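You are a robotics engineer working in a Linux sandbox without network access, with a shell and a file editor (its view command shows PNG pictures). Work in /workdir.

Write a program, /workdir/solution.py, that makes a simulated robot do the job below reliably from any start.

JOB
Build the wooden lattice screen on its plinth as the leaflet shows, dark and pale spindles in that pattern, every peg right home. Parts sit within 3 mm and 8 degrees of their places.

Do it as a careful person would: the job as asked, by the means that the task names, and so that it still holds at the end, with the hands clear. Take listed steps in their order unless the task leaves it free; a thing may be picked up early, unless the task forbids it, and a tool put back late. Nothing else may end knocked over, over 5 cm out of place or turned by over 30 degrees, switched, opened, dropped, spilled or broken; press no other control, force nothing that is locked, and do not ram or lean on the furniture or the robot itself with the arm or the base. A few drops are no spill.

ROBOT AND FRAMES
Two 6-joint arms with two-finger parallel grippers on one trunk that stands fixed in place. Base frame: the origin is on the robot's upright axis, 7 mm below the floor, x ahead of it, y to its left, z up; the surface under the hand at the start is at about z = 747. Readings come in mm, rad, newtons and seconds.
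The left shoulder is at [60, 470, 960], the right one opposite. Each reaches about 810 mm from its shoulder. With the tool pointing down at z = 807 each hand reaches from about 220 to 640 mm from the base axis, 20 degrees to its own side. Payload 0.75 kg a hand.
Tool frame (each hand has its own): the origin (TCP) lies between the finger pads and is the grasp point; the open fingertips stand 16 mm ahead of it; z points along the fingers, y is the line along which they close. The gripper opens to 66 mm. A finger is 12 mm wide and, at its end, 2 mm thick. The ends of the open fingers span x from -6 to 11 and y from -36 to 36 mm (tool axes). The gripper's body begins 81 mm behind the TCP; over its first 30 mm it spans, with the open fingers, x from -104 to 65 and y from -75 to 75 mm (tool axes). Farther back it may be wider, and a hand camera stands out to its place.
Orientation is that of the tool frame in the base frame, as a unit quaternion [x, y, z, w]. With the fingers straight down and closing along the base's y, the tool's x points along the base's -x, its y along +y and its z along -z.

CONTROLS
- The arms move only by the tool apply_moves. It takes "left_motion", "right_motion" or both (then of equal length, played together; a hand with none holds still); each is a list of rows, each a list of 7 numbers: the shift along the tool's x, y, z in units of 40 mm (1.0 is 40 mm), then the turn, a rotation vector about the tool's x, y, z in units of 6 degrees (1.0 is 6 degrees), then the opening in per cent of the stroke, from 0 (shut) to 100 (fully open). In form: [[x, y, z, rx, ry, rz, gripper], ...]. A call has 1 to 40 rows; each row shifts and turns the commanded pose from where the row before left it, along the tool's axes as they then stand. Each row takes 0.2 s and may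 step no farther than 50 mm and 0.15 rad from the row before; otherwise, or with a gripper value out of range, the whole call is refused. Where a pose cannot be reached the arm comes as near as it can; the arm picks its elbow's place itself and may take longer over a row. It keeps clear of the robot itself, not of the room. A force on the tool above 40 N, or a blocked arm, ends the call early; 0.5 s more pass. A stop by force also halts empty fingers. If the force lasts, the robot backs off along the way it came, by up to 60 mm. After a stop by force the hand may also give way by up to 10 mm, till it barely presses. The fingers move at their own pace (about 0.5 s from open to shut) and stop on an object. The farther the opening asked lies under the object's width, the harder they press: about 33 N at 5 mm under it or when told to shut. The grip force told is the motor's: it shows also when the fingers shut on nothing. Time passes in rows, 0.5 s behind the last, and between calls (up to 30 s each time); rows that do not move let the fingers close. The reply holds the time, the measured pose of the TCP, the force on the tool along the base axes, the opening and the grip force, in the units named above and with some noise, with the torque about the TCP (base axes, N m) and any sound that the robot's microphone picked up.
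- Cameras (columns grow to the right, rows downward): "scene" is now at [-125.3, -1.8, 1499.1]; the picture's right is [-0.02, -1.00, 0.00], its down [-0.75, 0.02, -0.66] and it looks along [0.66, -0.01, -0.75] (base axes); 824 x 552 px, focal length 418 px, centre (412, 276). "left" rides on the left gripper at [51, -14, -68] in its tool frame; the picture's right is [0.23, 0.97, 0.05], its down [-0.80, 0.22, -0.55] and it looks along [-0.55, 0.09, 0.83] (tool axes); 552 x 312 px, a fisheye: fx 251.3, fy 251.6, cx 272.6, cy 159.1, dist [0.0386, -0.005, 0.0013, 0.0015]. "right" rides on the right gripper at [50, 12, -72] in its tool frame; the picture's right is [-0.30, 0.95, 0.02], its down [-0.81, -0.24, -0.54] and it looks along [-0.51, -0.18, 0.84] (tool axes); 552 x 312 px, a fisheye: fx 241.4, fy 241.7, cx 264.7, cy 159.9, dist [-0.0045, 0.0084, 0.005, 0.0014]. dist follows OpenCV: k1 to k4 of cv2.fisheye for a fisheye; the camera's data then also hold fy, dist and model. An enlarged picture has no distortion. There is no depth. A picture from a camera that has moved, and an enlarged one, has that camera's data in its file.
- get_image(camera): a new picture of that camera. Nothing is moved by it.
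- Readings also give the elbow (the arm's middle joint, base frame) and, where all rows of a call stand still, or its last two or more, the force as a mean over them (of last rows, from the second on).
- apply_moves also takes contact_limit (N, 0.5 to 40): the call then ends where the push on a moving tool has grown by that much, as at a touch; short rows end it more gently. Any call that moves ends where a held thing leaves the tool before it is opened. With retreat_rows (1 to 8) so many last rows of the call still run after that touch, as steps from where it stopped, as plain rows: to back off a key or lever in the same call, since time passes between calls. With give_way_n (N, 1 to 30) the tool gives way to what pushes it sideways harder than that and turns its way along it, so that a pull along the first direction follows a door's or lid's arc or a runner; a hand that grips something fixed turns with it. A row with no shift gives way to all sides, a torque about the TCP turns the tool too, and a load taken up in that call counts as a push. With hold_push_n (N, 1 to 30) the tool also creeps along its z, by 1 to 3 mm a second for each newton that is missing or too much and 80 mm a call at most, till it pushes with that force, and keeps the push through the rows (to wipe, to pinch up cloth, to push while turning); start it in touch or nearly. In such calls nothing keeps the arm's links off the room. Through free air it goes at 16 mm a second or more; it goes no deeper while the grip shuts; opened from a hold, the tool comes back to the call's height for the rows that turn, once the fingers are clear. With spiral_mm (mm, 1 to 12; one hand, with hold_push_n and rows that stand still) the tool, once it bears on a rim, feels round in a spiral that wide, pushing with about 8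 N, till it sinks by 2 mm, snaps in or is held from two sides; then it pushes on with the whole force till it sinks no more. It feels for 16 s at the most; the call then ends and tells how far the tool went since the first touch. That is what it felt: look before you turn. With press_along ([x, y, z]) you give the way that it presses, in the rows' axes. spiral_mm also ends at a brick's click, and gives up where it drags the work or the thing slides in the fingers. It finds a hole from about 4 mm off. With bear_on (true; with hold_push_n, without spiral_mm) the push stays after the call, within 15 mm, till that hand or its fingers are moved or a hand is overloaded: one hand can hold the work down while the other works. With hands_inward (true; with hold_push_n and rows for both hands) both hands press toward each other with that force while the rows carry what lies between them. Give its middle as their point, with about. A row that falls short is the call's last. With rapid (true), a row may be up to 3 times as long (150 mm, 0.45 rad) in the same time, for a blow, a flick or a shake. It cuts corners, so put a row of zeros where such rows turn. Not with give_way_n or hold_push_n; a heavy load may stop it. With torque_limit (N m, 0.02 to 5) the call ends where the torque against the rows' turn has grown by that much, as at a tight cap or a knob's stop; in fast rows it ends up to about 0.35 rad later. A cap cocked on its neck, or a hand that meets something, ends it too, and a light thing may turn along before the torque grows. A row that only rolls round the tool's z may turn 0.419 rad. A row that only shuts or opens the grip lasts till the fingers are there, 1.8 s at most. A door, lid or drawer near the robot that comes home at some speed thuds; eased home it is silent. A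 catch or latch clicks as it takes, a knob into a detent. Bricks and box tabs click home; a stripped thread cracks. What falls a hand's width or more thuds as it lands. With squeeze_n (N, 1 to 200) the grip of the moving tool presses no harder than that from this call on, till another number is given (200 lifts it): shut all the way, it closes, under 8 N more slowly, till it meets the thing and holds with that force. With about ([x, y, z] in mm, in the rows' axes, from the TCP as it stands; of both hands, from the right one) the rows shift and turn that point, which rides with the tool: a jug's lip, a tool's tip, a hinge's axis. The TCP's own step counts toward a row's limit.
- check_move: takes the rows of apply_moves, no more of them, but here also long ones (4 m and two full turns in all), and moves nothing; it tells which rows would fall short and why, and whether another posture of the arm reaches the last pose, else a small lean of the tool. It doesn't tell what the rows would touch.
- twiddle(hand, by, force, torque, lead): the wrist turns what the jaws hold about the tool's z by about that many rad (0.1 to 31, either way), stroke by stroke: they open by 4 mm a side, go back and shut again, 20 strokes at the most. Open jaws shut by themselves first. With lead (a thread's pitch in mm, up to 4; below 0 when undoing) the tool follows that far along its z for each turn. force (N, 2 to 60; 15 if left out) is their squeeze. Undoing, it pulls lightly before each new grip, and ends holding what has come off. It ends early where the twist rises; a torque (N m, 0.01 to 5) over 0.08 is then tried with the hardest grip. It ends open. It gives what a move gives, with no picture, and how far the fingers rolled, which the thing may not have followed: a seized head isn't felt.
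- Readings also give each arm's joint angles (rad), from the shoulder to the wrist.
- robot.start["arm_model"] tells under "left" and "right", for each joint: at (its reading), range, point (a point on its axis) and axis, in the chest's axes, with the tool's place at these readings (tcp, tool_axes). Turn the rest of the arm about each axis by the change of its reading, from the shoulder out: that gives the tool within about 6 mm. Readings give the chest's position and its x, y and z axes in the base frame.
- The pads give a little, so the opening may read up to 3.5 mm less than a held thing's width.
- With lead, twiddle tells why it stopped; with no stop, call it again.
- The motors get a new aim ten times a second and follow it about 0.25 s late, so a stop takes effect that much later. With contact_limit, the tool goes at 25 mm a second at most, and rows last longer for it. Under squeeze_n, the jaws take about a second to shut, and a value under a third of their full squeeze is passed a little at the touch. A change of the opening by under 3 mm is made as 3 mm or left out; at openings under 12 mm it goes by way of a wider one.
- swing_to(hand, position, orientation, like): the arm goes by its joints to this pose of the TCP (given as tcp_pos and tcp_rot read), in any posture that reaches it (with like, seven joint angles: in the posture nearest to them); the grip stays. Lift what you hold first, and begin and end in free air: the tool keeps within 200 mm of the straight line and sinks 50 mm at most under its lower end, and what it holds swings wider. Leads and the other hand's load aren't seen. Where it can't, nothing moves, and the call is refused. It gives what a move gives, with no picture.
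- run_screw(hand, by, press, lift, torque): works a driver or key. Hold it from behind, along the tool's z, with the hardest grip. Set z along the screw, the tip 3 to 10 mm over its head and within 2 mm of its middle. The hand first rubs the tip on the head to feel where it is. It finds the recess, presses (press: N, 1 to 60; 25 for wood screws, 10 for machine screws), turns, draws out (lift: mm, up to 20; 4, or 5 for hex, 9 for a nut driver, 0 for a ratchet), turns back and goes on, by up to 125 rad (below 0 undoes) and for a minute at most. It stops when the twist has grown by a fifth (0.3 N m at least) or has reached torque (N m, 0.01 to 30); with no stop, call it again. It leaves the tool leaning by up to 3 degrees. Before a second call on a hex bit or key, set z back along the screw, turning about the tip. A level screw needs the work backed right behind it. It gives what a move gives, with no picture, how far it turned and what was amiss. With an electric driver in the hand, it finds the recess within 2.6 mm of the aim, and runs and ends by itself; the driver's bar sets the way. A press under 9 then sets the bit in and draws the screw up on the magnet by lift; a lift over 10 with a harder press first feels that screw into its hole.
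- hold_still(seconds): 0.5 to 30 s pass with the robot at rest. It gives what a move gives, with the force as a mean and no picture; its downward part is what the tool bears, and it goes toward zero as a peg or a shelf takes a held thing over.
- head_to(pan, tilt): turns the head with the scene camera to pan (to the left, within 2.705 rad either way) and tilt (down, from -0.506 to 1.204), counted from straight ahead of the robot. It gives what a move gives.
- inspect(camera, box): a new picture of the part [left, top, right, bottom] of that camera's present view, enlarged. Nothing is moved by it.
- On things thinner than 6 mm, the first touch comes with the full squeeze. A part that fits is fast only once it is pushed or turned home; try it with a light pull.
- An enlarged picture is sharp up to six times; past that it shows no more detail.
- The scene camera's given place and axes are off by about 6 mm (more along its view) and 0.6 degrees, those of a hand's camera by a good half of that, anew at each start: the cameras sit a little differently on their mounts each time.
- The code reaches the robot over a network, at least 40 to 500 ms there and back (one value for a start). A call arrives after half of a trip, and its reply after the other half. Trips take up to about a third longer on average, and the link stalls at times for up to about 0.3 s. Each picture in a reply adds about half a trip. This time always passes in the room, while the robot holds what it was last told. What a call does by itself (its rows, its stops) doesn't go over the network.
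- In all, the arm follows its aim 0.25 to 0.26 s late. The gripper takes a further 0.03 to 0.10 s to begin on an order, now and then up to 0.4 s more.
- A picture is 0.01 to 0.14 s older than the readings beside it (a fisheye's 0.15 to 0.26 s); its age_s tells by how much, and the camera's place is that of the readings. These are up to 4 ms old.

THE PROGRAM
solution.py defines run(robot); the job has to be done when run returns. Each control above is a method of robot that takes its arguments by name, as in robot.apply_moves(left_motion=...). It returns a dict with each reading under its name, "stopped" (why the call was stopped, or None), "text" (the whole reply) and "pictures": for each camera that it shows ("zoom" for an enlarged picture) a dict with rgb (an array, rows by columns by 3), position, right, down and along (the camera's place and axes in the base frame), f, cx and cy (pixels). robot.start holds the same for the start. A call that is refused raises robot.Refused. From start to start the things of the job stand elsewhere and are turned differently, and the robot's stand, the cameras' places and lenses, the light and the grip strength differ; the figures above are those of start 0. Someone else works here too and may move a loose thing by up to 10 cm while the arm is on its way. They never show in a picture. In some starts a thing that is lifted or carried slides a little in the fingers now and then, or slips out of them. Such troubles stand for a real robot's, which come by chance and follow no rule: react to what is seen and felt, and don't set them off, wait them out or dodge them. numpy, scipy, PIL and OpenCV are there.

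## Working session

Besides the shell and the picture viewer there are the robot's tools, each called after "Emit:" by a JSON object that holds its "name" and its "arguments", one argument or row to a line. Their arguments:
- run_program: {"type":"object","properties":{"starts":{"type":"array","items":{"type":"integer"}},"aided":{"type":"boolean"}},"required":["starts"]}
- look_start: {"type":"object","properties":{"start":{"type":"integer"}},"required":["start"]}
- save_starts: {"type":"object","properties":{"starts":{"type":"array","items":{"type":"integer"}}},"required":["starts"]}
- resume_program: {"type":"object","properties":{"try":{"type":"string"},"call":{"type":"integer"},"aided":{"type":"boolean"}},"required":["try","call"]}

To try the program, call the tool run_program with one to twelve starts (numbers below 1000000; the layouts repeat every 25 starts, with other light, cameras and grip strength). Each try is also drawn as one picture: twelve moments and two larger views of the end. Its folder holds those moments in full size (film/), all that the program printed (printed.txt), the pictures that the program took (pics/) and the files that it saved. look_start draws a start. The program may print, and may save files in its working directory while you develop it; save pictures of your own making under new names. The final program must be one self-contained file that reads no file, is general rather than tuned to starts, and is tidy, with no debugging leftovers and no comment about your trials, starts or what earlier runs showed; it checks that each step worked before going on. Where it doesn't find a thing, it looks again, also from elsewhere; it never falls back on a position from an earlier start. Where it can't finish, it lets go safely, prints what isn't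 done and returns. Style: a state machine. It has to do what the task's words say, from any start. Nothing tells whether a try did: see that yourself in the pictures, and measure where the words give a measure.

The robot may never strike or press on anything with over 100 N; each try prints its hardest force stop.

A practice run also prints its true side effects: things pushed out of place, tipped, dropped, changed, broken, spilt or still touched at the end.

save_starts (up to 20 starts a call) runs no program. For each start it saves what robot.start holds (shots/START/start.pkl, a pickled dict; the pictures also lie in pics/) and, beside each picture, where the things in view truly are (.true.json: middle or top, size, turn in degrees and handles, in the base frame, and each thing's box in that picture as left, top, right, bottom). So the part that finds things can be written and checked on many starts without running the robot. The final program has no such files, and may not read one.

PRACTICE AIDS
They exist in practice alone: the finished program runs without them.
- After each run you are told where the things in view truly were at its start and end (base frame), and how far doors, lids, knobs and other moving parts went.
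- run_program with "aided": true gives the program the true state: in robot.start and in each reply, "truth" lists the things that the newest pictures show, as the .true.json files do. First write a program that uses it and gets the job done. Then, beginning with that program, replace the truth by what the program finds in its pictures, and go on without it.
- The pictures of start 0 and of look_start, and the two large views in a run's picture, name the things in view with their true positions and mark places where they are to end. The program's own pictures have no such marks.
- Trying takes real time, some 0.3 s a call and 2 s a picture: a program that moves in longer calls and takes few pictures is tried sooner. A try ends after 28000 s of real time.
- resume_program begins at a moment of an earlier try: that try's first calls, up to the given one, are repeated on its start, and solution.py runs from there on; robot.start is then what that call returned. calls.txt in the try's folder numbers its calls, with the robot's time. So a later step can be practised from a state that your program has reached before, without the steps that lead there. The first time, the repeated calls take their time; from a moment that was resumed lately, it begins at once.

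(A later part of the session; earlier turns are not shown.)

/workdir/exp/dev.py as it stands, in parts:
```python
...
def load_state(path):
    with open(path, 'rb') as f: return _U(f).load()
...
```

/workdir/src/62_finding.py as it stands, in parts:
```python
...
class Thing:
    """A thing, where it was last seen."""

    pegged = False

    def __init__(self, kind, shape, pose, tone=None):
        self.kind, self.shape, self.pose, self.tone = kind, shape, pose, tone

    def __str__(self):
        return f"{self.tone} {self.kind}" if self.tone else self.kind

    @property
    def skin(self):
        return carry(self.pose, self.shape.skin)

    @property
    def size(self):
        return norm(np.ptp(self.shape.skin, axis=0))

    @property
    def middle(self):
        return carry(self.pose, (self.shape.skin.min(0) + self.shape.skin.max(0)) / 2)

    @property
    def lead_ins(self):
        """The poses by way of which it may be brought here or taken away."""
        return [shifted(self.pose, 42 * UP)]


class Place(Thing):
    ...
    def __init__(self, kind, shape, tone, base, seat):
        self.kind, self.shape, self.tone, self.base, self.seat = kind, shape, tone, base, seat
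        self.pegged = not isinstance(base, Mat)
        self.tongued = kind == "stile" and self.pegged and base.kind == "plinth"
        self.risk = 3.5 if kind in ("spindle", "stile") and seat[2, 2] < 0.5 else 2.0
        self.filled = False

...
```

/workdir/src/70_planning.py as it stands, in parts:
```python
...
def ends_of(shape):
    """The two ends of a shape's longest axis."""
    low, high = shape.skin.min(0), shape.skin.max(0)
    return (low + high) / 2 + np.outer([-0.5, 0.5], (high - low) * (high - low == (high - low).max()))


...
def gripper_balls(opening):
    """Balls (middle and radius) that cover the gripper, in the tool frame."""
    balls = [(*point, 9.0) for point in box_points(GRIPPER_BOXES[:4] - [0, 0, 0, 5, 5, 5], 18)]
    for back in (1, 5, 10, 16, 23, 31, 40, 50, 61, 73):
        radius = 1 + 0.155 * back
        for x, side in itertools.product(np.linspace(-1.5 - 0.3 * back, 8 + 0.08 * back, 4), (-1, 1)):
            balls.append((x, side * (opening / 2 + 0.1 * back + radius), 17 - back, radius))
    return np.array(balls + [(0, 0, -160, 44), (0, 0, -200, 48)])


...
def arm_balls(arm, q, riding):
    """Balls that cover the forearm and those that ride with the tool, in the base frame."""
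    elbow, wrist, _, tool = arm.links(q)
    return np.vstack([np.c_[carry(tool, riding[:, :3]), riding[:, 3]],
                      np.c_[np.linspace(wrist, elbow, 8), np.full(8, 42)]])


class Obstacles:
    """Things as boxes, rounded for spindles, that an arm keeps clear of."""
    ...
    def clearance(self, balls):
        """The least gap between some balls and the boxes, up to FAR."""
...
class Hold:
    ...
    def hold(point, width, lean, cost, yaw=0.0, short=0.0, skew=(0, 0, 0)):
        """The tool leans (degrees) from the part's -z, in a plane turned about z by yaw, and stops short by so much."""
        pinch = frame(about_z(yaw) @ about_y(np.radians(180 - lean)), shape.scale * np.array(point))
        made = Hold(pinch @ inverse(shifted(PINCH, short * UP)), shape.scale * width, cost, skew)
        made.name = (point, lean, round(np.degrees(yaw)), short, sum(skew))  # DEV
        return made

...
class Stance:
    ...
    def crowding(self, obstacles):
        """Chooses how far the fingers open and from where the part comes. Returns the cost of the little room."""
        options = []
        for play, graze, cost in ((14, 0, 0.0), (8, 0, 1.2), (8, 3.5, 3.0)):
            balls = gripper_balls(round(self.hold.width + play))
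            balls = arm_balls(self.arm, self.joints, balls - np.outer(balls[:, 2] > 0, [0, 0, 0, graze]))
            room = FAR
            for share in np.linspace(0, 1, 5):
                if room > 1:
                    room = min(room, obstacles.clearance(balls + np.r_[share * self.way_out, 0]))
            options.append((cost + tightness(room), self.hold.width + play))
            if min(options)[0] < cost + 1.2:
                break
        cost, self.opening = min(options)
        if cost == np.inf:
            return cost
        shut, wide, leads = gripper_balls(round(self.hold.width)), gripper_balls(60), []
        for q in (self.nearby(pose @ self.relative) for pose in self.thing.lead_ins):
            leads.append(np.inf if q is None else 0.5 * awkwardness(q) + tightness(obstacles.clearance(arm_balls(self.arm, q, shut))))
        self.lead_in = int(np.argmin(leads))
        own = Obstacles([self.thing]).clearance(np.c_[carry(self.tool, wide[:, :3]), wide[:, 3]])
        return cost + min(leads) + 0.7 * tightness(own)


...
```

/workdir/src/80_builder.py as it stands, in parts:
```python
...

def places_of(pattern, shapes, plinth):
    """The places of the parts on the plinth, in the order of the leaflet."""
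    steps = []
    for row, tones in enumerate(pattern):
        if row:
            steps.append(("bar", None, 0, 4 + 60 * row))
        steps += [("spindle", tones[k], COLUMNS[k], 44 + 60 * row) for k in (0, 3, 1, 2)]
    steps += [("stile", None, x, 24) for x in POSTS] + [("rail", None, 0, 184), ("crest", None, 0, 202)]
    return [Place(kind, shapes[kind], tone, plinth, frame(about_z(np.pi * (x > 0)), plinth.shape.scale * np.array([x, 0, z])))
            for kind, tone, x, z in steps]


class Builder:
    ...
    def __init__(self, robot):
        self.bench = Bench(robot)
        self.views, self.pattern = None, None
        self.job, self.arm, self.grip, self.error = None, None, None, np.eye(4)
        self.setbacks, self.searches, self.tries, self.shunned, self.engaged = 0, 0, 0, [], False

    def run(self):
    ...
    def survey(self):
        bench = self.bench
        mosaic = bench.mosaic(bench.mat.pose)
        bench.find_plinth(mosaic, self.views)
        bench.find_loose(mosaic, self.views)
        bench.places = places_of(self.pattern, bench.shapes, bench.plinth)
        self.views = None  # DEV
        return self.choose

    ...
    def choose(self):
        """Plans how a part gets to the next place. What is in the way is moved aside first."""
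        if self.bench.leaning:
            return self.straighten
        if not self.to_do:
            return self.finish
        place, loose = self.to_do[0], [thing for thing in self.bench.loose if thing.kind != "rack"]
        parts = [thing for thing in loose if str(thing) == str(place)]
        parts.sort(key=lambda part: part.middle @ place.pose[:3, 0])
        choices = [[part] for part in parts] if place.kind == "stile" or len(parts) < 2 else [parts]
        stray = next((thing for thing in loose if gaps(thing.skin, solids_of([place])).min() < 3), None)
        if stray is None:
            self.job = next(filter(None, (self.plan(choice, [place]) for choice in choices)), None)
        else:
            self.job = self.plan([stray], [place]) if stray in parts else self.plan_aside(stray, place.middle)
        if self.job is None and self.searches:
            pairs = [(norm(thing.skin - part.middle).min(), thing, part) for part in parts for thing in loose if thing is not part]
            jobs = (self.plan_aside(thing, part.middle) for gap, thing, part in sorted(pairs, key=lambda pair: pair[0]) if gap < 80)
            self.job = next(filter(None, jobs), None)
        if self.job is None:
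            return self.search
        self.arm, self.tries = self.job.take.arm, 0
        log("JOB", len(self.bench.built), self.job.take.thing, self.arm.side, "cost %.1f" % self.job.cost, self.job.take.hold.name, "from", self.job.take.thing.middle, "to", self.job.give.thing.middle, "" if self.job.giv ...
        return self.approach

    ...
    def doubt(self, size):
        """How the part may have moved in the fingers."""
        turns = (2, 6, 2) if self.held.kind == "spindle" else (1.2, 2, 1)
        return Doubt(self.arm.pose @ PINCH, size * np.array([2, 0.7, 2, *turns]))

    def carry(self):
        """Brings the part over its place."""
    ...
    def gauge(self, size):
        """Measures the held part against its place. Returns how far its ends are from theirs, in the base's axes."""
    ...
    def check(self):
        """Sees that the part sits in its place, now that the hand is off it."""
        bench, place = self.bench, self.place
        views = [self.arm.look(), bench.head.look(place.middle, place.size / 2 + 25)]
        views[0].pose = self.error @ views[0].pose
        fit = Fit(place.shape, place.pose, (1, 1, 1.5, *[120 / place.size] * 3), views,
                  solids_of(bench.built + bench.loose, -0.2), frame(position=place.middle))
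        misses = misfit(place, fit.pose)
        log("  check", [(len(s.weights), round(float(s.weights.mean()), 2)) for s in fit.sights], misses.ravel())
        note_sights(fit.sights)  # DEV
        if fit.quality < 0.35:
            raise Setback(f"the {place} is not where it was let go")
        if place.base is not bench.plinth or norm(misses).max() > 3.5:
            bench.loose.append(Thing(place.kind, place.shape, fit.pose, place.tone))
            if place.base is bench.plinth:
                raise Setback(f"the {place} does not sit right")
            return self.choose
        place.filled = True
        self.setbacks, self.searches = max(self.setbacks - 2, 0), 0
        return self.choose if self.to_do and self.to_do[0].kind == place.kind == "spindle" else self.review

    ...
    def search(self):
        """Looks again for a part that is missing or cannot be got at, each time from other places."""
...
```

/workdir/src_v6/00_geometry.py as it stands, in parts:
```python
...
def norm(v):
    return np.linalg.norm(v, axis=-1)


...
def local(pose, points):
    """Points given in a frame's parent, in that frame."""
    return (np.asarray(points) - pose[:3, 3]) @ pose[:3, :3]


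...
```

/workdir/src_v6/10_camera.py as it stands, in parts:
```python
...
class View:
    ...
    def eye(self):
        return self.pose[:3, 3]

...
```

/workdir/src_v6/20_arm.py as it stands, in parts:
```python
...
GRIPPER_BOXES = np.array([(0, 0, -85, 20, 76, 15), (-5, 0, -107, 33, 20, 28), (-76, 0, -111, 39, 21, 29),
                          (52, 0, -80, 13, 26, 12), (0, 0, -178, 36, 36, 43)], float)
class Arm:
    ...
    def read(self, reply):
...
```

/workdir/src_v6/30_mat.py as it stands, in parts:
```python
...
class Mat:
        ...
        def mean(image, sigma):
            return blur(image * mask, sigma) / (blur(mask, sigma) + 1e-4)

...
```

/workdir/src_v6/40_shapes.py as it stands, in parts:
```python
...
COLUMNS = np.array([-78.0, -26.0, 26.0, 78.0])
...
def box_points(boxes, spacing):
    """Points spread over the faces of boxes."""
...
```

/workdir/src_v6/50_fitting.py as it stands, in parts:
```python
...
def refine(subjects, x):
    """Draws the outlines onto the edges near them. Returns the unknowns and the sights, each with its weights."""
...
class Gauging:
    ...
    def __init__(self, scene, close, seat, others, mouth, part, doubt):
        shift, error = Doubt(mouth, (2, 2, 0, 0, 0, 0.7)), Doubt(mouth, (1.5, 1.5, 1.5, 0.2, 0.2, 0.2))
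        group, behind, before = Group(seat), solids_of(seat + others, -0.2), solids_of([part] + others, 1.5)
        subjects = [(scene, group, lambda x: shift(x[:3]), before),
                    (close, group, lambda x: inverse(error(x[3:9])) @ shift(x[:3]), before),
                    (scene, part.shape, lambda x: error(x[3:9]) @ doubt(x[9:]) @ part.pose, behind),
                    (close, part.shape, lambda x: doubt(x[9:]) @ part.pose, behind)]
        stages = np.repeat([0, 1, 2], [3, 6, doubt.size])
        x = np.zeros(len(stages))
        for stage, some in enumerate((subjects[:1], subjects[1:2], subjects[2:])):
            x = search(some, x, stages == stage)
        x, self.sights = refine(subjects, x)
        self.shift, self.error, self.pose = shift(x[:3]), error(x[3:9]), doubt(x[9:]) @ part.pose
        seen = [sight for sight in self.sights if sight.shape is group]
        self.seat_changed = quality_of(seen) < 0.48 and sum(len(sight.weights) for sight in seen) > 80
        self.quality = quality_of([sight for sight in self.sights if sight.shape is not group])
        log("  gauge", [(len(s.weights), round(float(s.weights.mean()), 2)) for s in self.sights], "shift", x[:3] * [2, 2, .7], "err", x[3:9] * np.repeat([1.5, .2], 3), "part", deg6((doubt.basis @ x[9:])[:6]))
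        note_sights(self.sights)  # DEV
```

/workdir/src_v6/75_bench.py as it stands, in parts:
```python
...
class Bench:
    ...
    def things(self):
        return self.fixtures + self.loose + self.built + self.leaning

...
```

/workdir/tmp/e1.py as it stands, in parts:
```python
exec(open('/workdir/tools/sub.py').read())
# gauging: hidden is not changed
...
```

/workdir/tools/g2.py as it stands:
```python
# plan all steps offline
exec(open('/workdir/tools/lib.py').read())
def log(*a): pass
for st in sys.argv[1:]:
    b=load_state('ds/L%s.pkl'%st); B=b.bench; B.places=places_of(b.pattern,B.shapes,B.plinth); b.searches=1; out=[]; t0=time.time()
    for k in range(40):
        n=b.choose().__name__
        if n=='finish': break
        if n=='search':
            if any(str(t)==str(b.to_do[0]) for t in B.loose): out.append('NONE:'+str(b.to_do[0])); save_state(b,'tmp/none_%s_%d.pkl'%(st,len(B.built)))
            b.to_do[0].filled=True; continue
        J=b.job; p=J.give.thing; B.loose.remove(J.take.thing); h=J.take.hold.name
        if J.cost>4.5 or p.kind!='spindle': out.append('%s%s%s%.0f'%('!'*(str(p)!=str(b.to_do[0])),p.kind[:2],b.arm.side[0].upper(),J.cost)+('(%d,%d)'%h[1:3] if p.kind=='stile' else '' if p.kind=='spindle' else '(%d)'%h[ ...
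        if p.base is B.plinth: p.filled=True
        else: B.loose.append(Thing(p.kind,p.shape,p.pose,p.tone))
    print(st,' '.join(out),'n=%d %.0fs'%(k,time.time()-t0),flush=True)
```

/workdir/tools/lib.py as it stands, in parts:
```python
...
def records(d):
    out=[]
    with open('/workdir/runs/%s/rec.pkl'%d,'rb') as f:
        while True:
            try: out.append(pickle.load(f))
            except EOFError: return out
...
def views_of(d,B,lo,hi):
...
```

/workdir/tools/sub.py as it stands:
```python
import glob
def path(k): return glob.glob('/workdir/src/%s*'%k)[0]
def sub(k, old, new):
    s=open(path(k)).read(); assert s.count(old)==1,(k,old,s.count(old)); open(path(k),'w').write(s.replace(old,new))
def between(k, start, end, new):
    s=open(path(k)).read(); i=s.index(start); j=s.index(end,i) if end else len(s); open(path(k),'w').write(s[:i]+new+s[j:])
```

View /workdir/tmp/a.png

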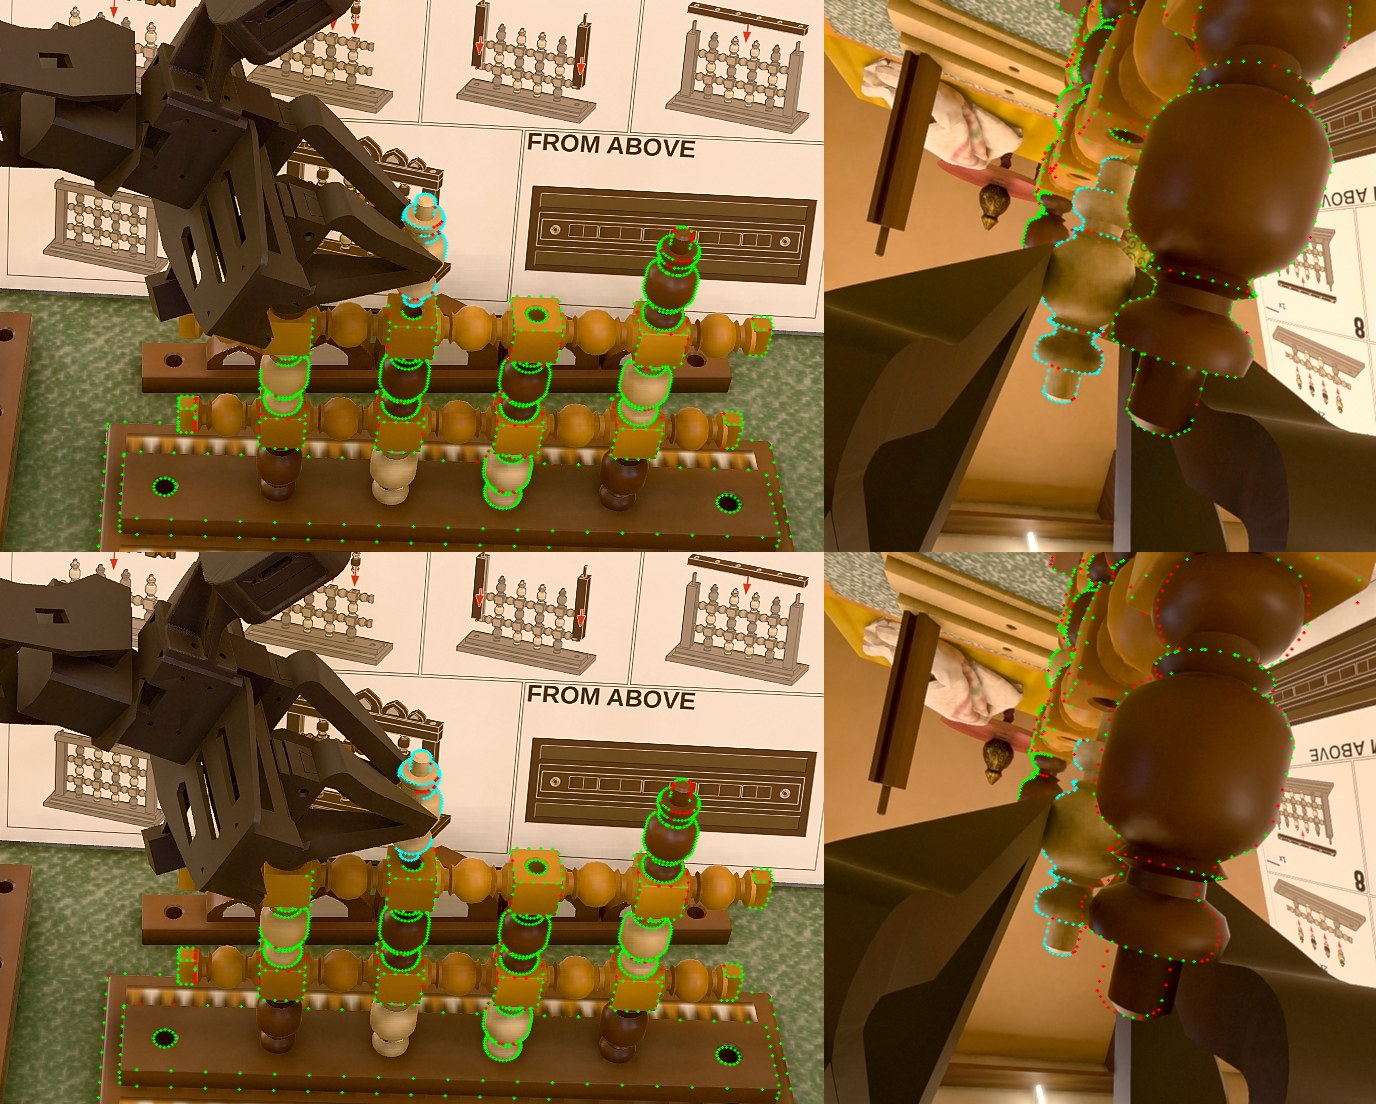

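```bash
cd /workdir; cat > tmp/t1.py <<'E'
exec(open('/workdir/tools/lib.py').read())
import re
for d in sorted(os.path.basename(p) for k in ('025','030','033') for p in glob.glob('runs/%s*'%k) if os.path.exists(p+'/st')):
  L=open('runs/%s/out.txt'%d).read(); R=None
  for m in re.finditer(r'\[(\d+) \d+s\] AGAIN',L):
    k=int(m.group(1))
    if not os.path.exists('runs/%s/st/%d.pkl'%(d,k)): continue
    b,n=load_state('runs/%s/st/%d.pkl'%(d,k)); B=b.bench; arm=b.arm; R=R or records(d)
    ins=re.search(r'\[%d \d+s\]   inserted (.*)'%(k-1),L)
    if not ins: continue
    r=[r for r in R if r[0]<=k-6 and r[1]=='apply_moves'][-1][3]; arm.read(r)
    G=gripper_balls(round(arm.opening)); balls=arm_balls(arm,arm.joints,G)
    c=sorted((round(float(Obstacles([t]).clearance(balls)),1),i,str(t)) for i,t in enumerate(B.things))[0]; t=B.things[c[1]]
    print(d[4:],k,b.place,b.job.take.hold.name[1],c,local(b.error@arm.pose,carry(t.pose,ends_of(t.shape)[1])).round() if c[0]<12 else '',ins.group(1)[:22])
E
python3 tmp/t1.py
```

```text
start28 151 dark spindle 12 (18.0, 23, 'plinth')  [0.66 0.73 7.41 3.68 2
start28 787 stile -36 (17.8, 19, 'bar')  [ -5.87 -43.01  10.08 
start33 249 bar 50 (7.1, 21, 'dark spindle') [12. -1. 16.] [ 6.59  0.46 -6.57 -0.
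start33 264 bar 50 (5.3, 21, 'dark spindle') [11.  1. 15.] [-1.7   0.8  14.12  1.
start33 280 bar 50 (6.0, 21, 'dark spindle') [12.  2. 16.] [ 4.36 -0.03 16.25  1.
start33 484 bar 50 (9.5, 21, 'pale spindle') [15.  0. 18.] [ 2.91  0.1   8.58 -0.
start38 926 rail 30 (18.2, 21, 'pale spindle')  [ 4.02  0.72 -1.94  3.
start38 949 rail 30 (11.5, 21, 'pale spindle') [-5. -1. 25.] [ 0.24 -0.01  1.09  0.
start45 854 rail 12 (17.9, 21, 'pale spindle')  [0.55 1.23 4.7  0.73 1
start47 209 pale spindle 24 (16.6, 21, 'plinth')  [0.23 1.02 7.38 0.85 1
start25 373 dark spindle -45 (7.6, 22, 'pale spindle') [-61.  -1. -71.] [ 3.58 -4.73  4.96  3.
start25 394 dark spindle -45 (7.0, 22, 'pale spindle') [-53.  -2. -72.] [-2.59  2.33 -4.35 -2.
start25 409 dark spindle -45 (8.0, 22, 'pale spindle') [-52.  -0. -69.] [-2.04  3.96 -2.4  -1.
start25 424 dark spindle -45 (7.9, 24, 'dark spindle') [-20.  -2. -36.] [-3.21  1.08 -3.73 -2.
start25 438 dark spindle -45 (7.3, 22, 'pale spindle') [-54.  -1. -70.] [-1.83  2.07 -4.8  -1.
start25 454 dark spindle -45 (8.0, 24, 'dark spindle') [-19.  -3. -33.] [-2.43  3.    1.25 -2.
start25 518 dark spindle 24 (18.3, 16, 'plinth')  [-4.42 -7.01  8.17 -4.
start30 112 dark spindle 12 (17.4, 24, 'plinth')  [-0.47  0.05  6.57 -0.
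start30 372 dark spindle 60 (17.1, 22, 'bar')  [ 0.11  0.83  6.92 -0.
start32 591 stile -65 (28.1, 20, 'bar')  [-0.61  0.95  9.75 -0.
start32 742 stile -50 (24.7, 21, 'dark spindle')  [-0.67 -0.72 10.83  0.
start53 341 pale spindle 24 (17.4, 23, 'bar')  [1.46 0.51 6.62 0.47 0
start53 902 rail 36 (28.6, 22, 'pale spindle')  [ 0.04 -0.01 16.88 -1.
start27 545 pale spindle 60 (4.7, 23, 'dark spindle') [ 14.   8. -42.] [8.91 6.54 9.91 8.15 7
start27 561 pale spindle 60 (3.2, 23, 'dark spindle') [ 13.  10. -43.] [3.83 1.78 9.11 2.9  2
start27 579 pale spindle 60 (3.7, 23, 'dark spindle') [ 12.   9. -43.] [ 2.59  1.42 10.01  1.
start27 599 pale spindle 60 (4.5, 23, 'dark spindle') [ 13.   8. -43.] [ 3.73  0.92 10.84  2.
start27 614 pale spindle 60 (3.8, 23, 'dark spindle') [ 13.   9. -43.] [ 2.54  1.06 10.45  1.
start27 636 pale spindle 60 (3.7, 23, 'dark spindle') [ 14.   9. -44.] [2.72 2.63 9.92 2.09 2
start29 680 stile -65 (22.2, 21, 'dark spindle')  [-2.34  2.02 10.54 -0.
start29 703 stile -65 (22.1, 21, 'dark spindle')  [-2.9  -0.03  2.66 -2.
start50 733 stile -50 (5.8, 19, 'bar') [-1. -0. 21.] [0.61 0.23 8.5  3.08 1
```

```bash
cd /workdir && cat > tmp/e2.py <<'E'
exec(open('tools/sub.py').read())
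sub('70','''    balls = [(*point, 9.0) for point in box_points(GRIPPER_BOXES[:4] - [0, 0, 0, 5, 5, 5], 18)]
''','''    roots = [(0, side * (opening / 2 + 13), -55, 25, 13, 17) for side in (-1, 1)]
    balls = [(*point, 9.0) for point in box_points(np.vstack([GRIPPER_BOXES[:4], roots]) - [0, 0, 0, 5, 5, 5], 18)]
''')
sub('70','''        options = []
        for play, graze, cost in ((14, 0, 0.0), (8, 0, 1.2), (8, 3.5, 3.0)):
            balls = gripper_balls(round(self.hold.width + play))
            balls = arm_balls(self.arm, self.joints, balls - np.outer(balls[:, 2] > 0, [0, 0, 0, graze]))
''','''        options = []
        for play, graze, cost in ((14, 0, 0.0), (8, 0, 1.2), (8, 3.5, 3.0)):
            balls = gripper_balls(round(self.hold.width + play)).copy()
            balls[:, 3] += self.thing.margin * (balls[:, 2] < -20) - graze * (balls[:, 2] > 0)
            balls = arm_balls(self.arm, self.joints, balls)
''')
sub('62','''    """A thing, where it was last seen."""

    pegged = False
''','''    """A thing, where it was last seen. A gripper that works at it keeps a margin more from its neighbours."""

    pegged, margin = False, 0.0
''')
sub('62','''        self.tongued = kind == "stile" and self.pegged and base.kind == "plinth"
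''','''        self.margin = 5.0 * (self.pegged and base.kind == "plinth")
        self.tongued = kind == "stile" and self.margin > 0
''')
sub('80','for k in (0, 3, 1, 2)]','for k in (1, 2, 0, 3)]')
E
python3 tmp/e2.py; rm -f tmp/none_*; (python3 tools/g2.py 0 1 2 3 4 5 6 7 8 9 10 11 > tmp/g2a.txt 2>&1 &) ; timeout 570 python3 tools/g2.py 12 13 14 15 16 17 18 19 20 21 22 23 > tmp/g2b.txt 2>&1; cat tmp/g2a.txt tmp/g2b.txt
```

```text
0 baL2(-26) baL3(-26) spL5> stL1(-36,180) stR3(-50,180) raL3(-40) crR13(-54)k> crL2(-54) n=20 15s
1 baR3(-26) baR3(-26) spR6 stL4(-65,270) stR1(-36,180) raL6(-20)> raR3(-40) crR2(-12) n=19 21s
2 baR1(-26) baR2(-26) stL2(-36,180) stR1(-24,180) raL5(-20)> raR2(0) crR4(-12) n=19 15s
3 baR2(-26) baR3(-26) spL22sk_ stL5(-65,270) stR1(-36,180) raL7(-20)> raR3(0) crR2(-12) n=22 30s
4 baR3(-26) baR4(-26) spL5s spR5 stL6(-36,0)> stL3(-65,270) stR1(-50,180) raL7(0)> raR4(-60) crR2(-54) n=21 17s
5 baL2(-26) baL2(-26) spR6s stL1(-36,180) stR2(-50,180) raL3(-40) crR4(-12)> crL2(-12) n=19 20s
6 baL3(-26) baL4(-26) spR5 stL1(-24,180) stR1(-50,180) raL4(40) crR5(0)> crL2(-54) n=20 21s
7 baR2(-26) baR2(-26) stL3(-65,180) stR2(-50,90) raL6(0)> raR2(-20) crR1(-12) n=19 18s
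8 baL6(-78) baL7(-78) stL2(-65,180) stR3(-50,90) raL11(0)> raR8(-100) crR6(-96) n=20 26s
9 baR1(-26) baR2(26) spL6> stL7(-12,180)> stL5(-65,270) stR0(-24,180) raL5(-20)> raR2(0) crR1(0) n=23 36s
10 baL3(-26) baL3(-26) spR6> spR7s stL1(-36,180) stR2(-65,180) raL4(-60) crR5(0)> crL2(-54) n=20 32s
11 baL4(-26) baL6(-26) spR9> !crR1(12)> stL1(-36,180) stR3(-50,90) raL5(-60) crR6(0)> crL3(-54) n=22 32s
12 baR1(-26) spL11s> spR5s stL7(-65,270) stR0(-12,0) raL6(-20)> raR1(0) crR0(-12) n=22 32s
13 baL3(-26) baR5(-26) stL1(-36,180) stR1(-50,180) raL5(-60) crR4(-54) n=18 14s
14 baR3(26) baR4(-26) spR5 spR5s spR6s stL1(-50,180) stR1(-36,180) raL6(-60) crR3(-54) n=19 26s
15 baR2(-26) baR2(-26) stL2(-50,180) stR1(-24,180) raL5(0)> raR2(0) crR1(0) n=19 17s
16 baL3(-26) baL5(-78) stL1(-36,180) stR3(-50,90) raL4(-60) crR5(0)> crL2(-54) n=19 17s
17  n=39 235s
18 baL1(-26) baL3(-26) spR6s stL1(-36,180) stR1(-36,180) raL2(-40) crR3(0)> crL0(0) n=20 22s
19 baR1(-26) baR9(-26)k> baR1(-26) spL5> spL7> stL1(-24,180) stR1(-24,180) raL5(0)> raR1(0) crR6(0)k> crR0(-12) n=23 26s
20 baR1(-26) baR1(-26) spL13s_ !raL2(-20)> spL21sk_ spL7s> stR3(20,180) stL12(-50,90)_ stR5(70,270) raR1(0) crR1(-12) n=24 47s
21 baR2(-26) baR2(-26) stL2(-50,270) stR1(-36,180) raL7(-20)> raR3(-60) crR2(-54) n=20 14s
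22 baL2(-26) baL3(-26) stL1(-36,180) stR1(-36,180) raL4(-60) crR3(-54) n=18 13s
23 baL1(-26) baR6(-26)> baL2(-26) !raL2(-40)> spL10> stL1(0,0) stR5(-12,180)> stR3(-65,90) raL2(-20) crR3(-12)> crL1(-12) n=24 39s
```

```bash
cd /workdir && cat > tmp/t1.py <<'E'
exec(open('/workdir/tools/lib.py').read())
b=load_state('ds/L17.pkl'); B=b.bench; B.places=places_of(b.pattern,B.shapes,B.plinth); b.searches=1
for k in range(7):
    n=b.choose().__name__
    J=b.job; p=J.give.thing; B.loose.remove(J.take.thing)
    if p.base is B.plinth: p.filled=True
    else: B.loose.append(Thing(p.kind,p.shape,p.pose,p.tone))
E
python3 tmp/t1.py | cut -c1-150
```

```text
 JOB 1 pale spindle left cost 1.1 ((0, 0, 0), 24, 0, 0, 0) from [467.   505.84 770.13] to [567.47 135.9  784.22]  [-0.25  0.43  2.08  0.77  0.5  -1.62
 JOB 2 pale spindle left cost 2.9 ((0, 0, 0), 46, 0, 0, 0) from [512.74 534.13 760.15] to [584.5   88.88 784.22]  [ 0.03  0.55  2.19  0.92 -0.5  -0.45
 JOB 3 dark spindle left cost 0.6 ((0, 0, 0), 24, 0, 0, 0) from [576.95 518.49 769.91] to [550.44 182.92 784.22]  [-0.14  0.62  1.71  0.31  0.43 -0.58
 JOB 4 dark spindle right cost 0.8 ((0, 0, 0), 12, 0, 0, 0) from [ 514.37 -243.3   777.91] to [ 387.24 -277.9   770.04] VIA [ 0.46  0.64  1.58  0.02  
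 JOB 4 pale spindle left cost 0.9 ((0, 0, 0), 24, 0, 0, 0) from [572.71 409.59 774.68] to [492.29  86.74 770.04] VIA [ 0.17  0.6   1.72 -0.33  0.44  0
 JOB 4 pale spindle right cost 0.9 ((0, 0, 0), 46, 0, 0, 0) from [ 385.12 -223.58  769.98] to [495.39  11.81 770.04] VIA [ 0.89  0.46  2.35  1.03 -0.5
 JOB 4 dark spindle right cost 0.8 ((0, 0, 0), 12, 0, 0, 0) from [ 535.57 -195.77  777.99] to [ 384.77 -217.95  770.04] VIA [ 0.52  0.76  1.35 -0.01  
```

```bash
cd /workdir && cat > tmp/e2.py <<'E'
exec(open('tools/sub.py').read())
between('80','def places_of','    steps += [("stile"','''def places_of(pattern, bench):
    """The places of the parts on the plinth, in the order of the leaflet. A row begins where it is farthest from the arms."""
    shapes, plinth, steps = bench.shapes, bench.plinth, []
    reaches = np.min([norm(carry(plinth.pose, plinth.shape.holes[:4, :3]) - arm.shoulder) for arm in bench.arms], 0)
    for row, tones in enumerate(pattern):
        if row:
            steps.append(("bar", None, 0, 4 + 60 * row))
        steps += [("spindle", tones[k], COLUMNS[k], 44 + 60 * row) for k in np.argsort(-reaches)]
''')
sub('80','places_of(self.pattern, bench.shapes, bench.plinth)','places_of(self.pattern, bench)')
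sub('80','''        self.setbacks, self.searches, self.tries, self.shunned, self.engaged = 0, 0, 0, [], False
''','''        self.setbacks, self.searches, self.legs, self.tries = 0, 0, 0, 0
        self.shunned, self.engaged = [], False
''')
sub('80','''        if self.job is None:
            return self.search
        self.arm, self.tries = self.job.take.arm, 0
''','''        if self.job is None or self.legs > 12:
            return self.search
        self.arm, self.legs, self.tries = self.job.take.arm, self.legs + 1, 0
''')
sub('80','self.setbacks, self.searches = max(self.setbacks - 2, 0), 0','self.setbacks, self.searches, self.legs = max(self.setbacks - 2, 0), 0, 0')
E
python3 tmp/e2.py; sed -i 's/places_of(b.pattern,B.shapes,B.plinth)/places_of(b.pattern,B)/' tools/g2.py; echo "Builder.legs=0; Place.margin=0.0" >> exp/dev.py; rm -f tmp/none_*; (python3 tools/g2.py 0 1 2 3 4 5 6 7 8 9 10 11 > tmp/g2a.txt 2>&1 &) ; timeout 570 python3 tools/g2.py 12 13 14 15 16 17 18 19 20 21 22 23 > tmp/g2b.txt 2>&1; cat tmp/g2a.txt tmp/g2b.txt | sed -E 's/ (ba|st|ra|cr)[LR][0-9]+\([-0-9,]+\)//g'
```

```text
0 NONE:dark spindle NONE:stile NONE:stile NONE:rail NONE:crest n=18 22s
1 spR6 NONE:dark spindle NONE:stile NONE:stile NONE:rail NONE:crest n=18 26s
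2 NONE:dark spindle NONE:stile NONE:stile NONE:rail NONE:crest n=19 24s
3 NONE:pale spindle NONE:pale spindle NONE:dark spindle NONE:stile NONE:stile NONE:rail NONE:crest n=20 28s
4 spR5 spL5s NONE:dark spindle NONE:dark spindle NONE:stile NONE:stile NONE:rail NONE:crest n=19 24s
5 spR5s NONE:dark spindle NONE:stile NONE:stile NONE:rail NONE:crest n=18 20s
6 NONE:pale spindle NONE:dark spindle NONE:stile NONE:stile NONE:rail NONE:crest n=19 42s
7 NONE:dark spindle NONE:stile NONE:stile NONE:rail NONE:crest n=18 19s
8 NONE:pale spindle NONE:dark spindle NONE:stile NONE:stile NONE:rail NONE:crest n=19 34s
9 NONE:pale spindle NONE:pale spindle NONE:dark spindle NONE:stile NONE:stile NONE:rail NONE:crest n=20 38s
10 NONE:pale spindle NONE:dark spindle NONE:stile NONE:stile NONE:rail NONE:crest n=19 41s
11 spR9> NONE:pale spindle NONE:dark spindle NONE:stile NONE:stile NONE:rail NONE:crest n=19 38s
12 NONE:pale spindle NONE:pale spindle NONE:dark spindle NONE:stile NONE:stile NONE:rail NONE:crest n=21 39s
13 NONE:dark spindle NONE:stile NONE:stile NONE:rail NONE:crest n=18 17s
14 spR5s NONE:pale spindle NONE:dark spindle NONE:stile NONE:stile NONE:rail NONE:crest n=19 34s
15 NONE:dark spindle NONE:stile NONE:stile NONE:rail NONE:crest n=18 24s
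16 NONE:dark spindle NONE:stile NONE:stile NONE:rail NONE:crest n=18 27s
17 NONE:pale spindle NONE:pale spindle NONE:dark spindle NONE:stile NONE:stile NONE:rail NONE:crest n=20 43s
18 NONE:dark spindle NONE:stile NONE:stile NONE:rail NONE:crest n=18 34s
19k> NONE:pale spindle NONE:pale spindle NONE:dark spindle NONE:stile NONE:stile NONE:rail NONE:crest n=20 37s
20 spL13s_ NONE:pale spindle NONE:pale spindle NONE:dark spindle NONE:stile NONE:stile NONE:rail NONE:crest n=20 39s
21 NONE:stile NONE:stile NONE:rail NONE:crest n=19 18s
22 NONE:dark spindle NONE:stile NONE:stile NONE:rail NONE:crest n=18 20s
23> NONE:dark spindle NONE:stile NONE:stile NONE:rail NONE:crest n=19 34s
```

```bash
cd /workdir && sed -i 's/if p.base is B.plinth: p.filled=True/if p.base is B.plinth: p.filled=True; b.legs=0/' tools/g2.py; rm -f tmp/none_*; (python3 tools/g2.py 0 1 2 3 4 5 6 7 8 9 10 11 > tmp/g2a.txt 2>&1 &) ; timeout 570 python3 tools/g2.py 12 13 14 15 16 17 18 19 20 21 22 23 > tmp/g2b.txt 2>&1; cat tmp/g2a.txt tmp/g2b.txt | sed -E 's/ (ba|st|ra|cr)[LR][0-9]+\([-0-9,]+\)[k>_]*//g' | tr '\n' ';'
```

```text
0 n=19 17s;1 spR6 n=19 20s;2 n=20 26s;3 spL22sk_ n=23 35s;4 spR5 spL5s n=21 24s;5 spR5s spR6s n=19 20s;6 spR11_ n=22 39s;7 n=19 18s;8 n=21 36s;9 spL6> n=24 42s;10 spR9sk> n=22 41s;11 spR9> !crR1(12)> n=22 41s;12 spL11sk> spR5s n=23 40s;13 n=18 16s;14 spR5s spR6s n=19 29s;15 n=19 21s;16 n=20 24s;17 spR6> n=24 39s;18 spR9s> n=20 31s;19 spL5> spL7> n=24 41s;20 spL13s_ !raL2(-20)> spL21sk_ spL7s> n=24 58s;21 n=20 19s;22 n=18 19s;23 !raL2(-40)> spL6 n=22 40s;
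```

```bash
cd /workdir && cat > tmp/e2.py <<'E'
exec(open('tools/sub.py').read())
sub('50','''        stages = np.repeat([0, 1, 2], [3, 6, doubt.size])
        x = np.zeros(len(stages))
        for stage, some in enumerate((subjects[:1], subjects[1:2], subjects[2:])):
            x = search(some, x, stages == stage)
        x, self.sights = refine(subjects, x)
''','''        shifts, errors, slips = np.repeat(np.eye(3), [3, 6, doubt.size], 1)
        x = search(subjects[:1], 0 * shifts, shifts)
        starts = [search(subjects[2:], search(subjects[1:2], x, errors), slips),
                  search(subjects[1:3], search(subjects[3:], x, slips), errors), search(subjects[2:], x, slips)]
        ends = [refine(subjects, start) for start in starts]
        x, self.sights = max(ends, key=lambda end: sum(np.sqrt(sight.weights.sum()) for sight in end[1]))
        self.ends = ends  # DEV
''')
E
python3 tmp/e2.py; cat > tools/h2.py <<'E'
# first gauge of each align checkpoint, all starts of Gauging compared
exec(open('/workdir/tools/lib.py').read())
def log(*a): pass
for d in sys.argv[1:]:
    R=records(d); records=lambda d,R=R,old=records: R if d==D else old(d); D=d; cnt=0; t0=time.time()
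    for k in sorted(int(os.path.basename(f)[:-4]) for f in glob.glob('runs/%s/st/*.pkl'%d)):
        b,n=load_state('runs/%s/st/%d.pkl'%(d,k))
        if n!='align': continue
        B=b.bench; V=views_of(d,B,k+1,k+3)
        if len(V)!=2: continue
        B.head.look=lambda *a:V[0]; b.arm.look=lambda *a:V[1]; cnt+=1
        try: g=B.gauge(b.arm,b.place,b.held,b.doubt(1))
        except Setback: continue
        E=np.array([x[3:6]*1.5 for x,s in g.ends])
        if np.ptp(E,axis=0).max()>0.8: print(d[4:],k,b.place,*['%s %.1f %s'%(e.round(1),sum(np.sqrt(t.weights.sum()) for t in s),'/'.join('%d'%(100*t.weights.mean()) for t in s)) for e,(x,s) in zip(E,g.ends)])
    print(d,cnt,'%.0fs'%(time.time()-t0),flush=True); D=None
E
(python3 tools/h2.py 033_start29 033_start50 033_start26 030_start32 > tmp/g2a.txt 2>&1 &); python3 tools/h2.py 033_start27 030_start53 030_start30 030_start58; sleep 5; cat tmp/g2a.txt
```

```text
033_start27 24 22s
030_start53 21 18s
start30 611 pale spindle [-0.3 -0.7  0.9] 58.3 67/65/78/71 [-0.3 -0.6  0.9] 58.3 67/65/78/71 [-0.3  0.3  0.5] 55.7 67/41/77/70
030_start30 20 16s
start58 918 dark spindle [ 3.7 -1.1 -0.6] 43.0 70/32/72/40 [ 1.  -1.9 -1. ] 50.3 70/57/71/72 [ 0.5 -0.5 -0.4] 52.7 70/62/72/78
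start58 977 rail [ 0.3 -0.3  0.3] 56.1 67/72/85/56 [1.2 0.  0.8] 53.1 67/63/47/54 [ 0.3 -0.2  0.3] 56.0 67/71/85/55
start58 1018 crest [ 0.3 -0.4 -0.1] 59.2 69/67/79/50 [ 0.3 -0.7 -1.3] 58.8 69/61/75/50 [-0.1 -0.7  0.5] 59.6 69/63/79/53
030_start58 22 15s
start29 548 pale spindle [ 0.9 -2.  -1. ] 38.1 76/64/59 [ 0.9 -2.  -1. ] 38.1 76/64/59 [-0.4 -0.1 -0.5] 34.7 76/32/59
start29 655 stile [-1.6  0.4 -0.5] 28.1 76/76/80/69 [-1.6  0.5  0.5] 28.0 76/74/78/72 [-1.6  0.5  0.5] 28.2 76/74/79/70
start29 680 stile [-1.9 -1.9 -1.6] 24.1 76/76/37/67 [-1.1  0.8 -1.5] 26.0 77/73/81/66 [-1.1  0.7 -1.4] 25.9 77/71/80/65
start29 703 stile [-1.   0.6 -1.4] 25.0 77/74/80/63 [-0.9  0.8 -1.6] 25.7 77/74/80/67 [-1.1 -0.  -0.7] 25.1 77/70/79/63
033_start29 18 14s
start50 558 pale spindle [ 0.9  0.9 -0.2] 59.9 71/69/70/73 [ 0.9  0.9 -0.2] 59.9 70/69/70/73 [ 1.   0.  -0.4] 57.8 70/53/63/73
start50 842 crest [ 2.2  1.3 -1.6] 56.8 72/81/82/57 [ 1.6  1.3 -1.1] 57.1 72/76/82/58 [-0.1  1.1  0.4] 55.8 72/41/82/57
033_start50 19 16s
start26 642 stile [ 0.9 -0.4 -1.3] 27.6 75/75/80/62 [ 1.  -0.  -0.1] 27.9 75/70/79/73 [ 0.9 -0.2 -1.2] 27.8 75/76/79/67
033_start26 19 17s
start32 782 stile [0.2 0.1 0.1] 17.7 76/72/73 [-1.   0.5 -1.4] 17.2 76/62/73 [0.2 0.1 0.1] 17.7 76/72/73
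start32 840 stile [0.2 0.1 0.1] 17.8 74/74/73 [-1.2  0.5 -1.4] 17.2 74/62/72 [0.2 0.1 0.1] 17.8 74/74/73
start32 920 stile [0.2 0.  0.2] 17.8 75/74/72 [-1.2  0.3 -1.4] 17.1 75/61/71 [0.2 0.  0.2] 17.8 75/74/72
start32 949 stile [ 0.1 -0.   0.1] 17.8 74/71/75 [-1.2  0.4 -1.4] 17.2 74/63/74 [ 0.1 -0.   0.1] 17.8 74/71/75
030_start32 31 21s
```

```bash
cd /workdir && cat > tmp/t4.py <<'E'
import re,glob,numpy as np,collections
np.set_printoptions(precision=2,suppress=True,linewidth=200)
S=collections.defaultdict(list)
for f in glob.glob('runs/03[03]*/out.txt'):
    for m in re.finditer(r'\[(\d+) \d+s\]\s+(review (?:\w+ )?(\w+)|sway) ([\d.]+) (?:[\d.]+ )?\[(.*)\]',open(f).read()):
        v=np.array(m.group(5).split(),float).reshape(2,3); S[m.group(3) or 'sway'].append((float(m.group(4)),np.linalg.norm(v,axis=1).max(),f[9:16],m.group(1)))
for k,L in S.items():
    a=np.array([l[:2] for l in L]); g=a[a[:,0]>.48]
    print(k,len(a),'q',np.percentile(g[:,0],[0,2,10,50]),'mis',np.percentile(g[:,1],[50,90,98,100]),[(l[0],round(float(l[1]),1),l[2][5:],l[3]) for l in L if (l[0]>.48 and l[1]>2.2) or .4<l[0]<.56 and k!='sway'][:12])
E
python3 tmp/t4.py
```

```text
spindle 299 q [0.56 0.61 0.66 0.74] mis [0.63 1.22 1.66 1.67] [(0.42, 1.1, '57', '770'), (0.45, 4.7, '25', '468'), (0.44, 1.8, '58', '846')]
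sway 37 q [0.49 0.5  0.5  0.54] mis [1.31 1.47 1.65 1.78] []
bar 30 q [0.74 0.74 0.75 0.79] mis [0.49 0.62 0.67 0.68] []
stile 39 q [0.7  0.71 0.71 0.75] mis [0.6  0.83 1.   1.08] []
rail 7 q [0.76 0.76 0.78 0.85] mis [0.85 0.96 1.01 1.02] []
crest 7 q [0.74 0.74 0.76 0.79] mis [1.06 1.25 1.27 1.27] []
```

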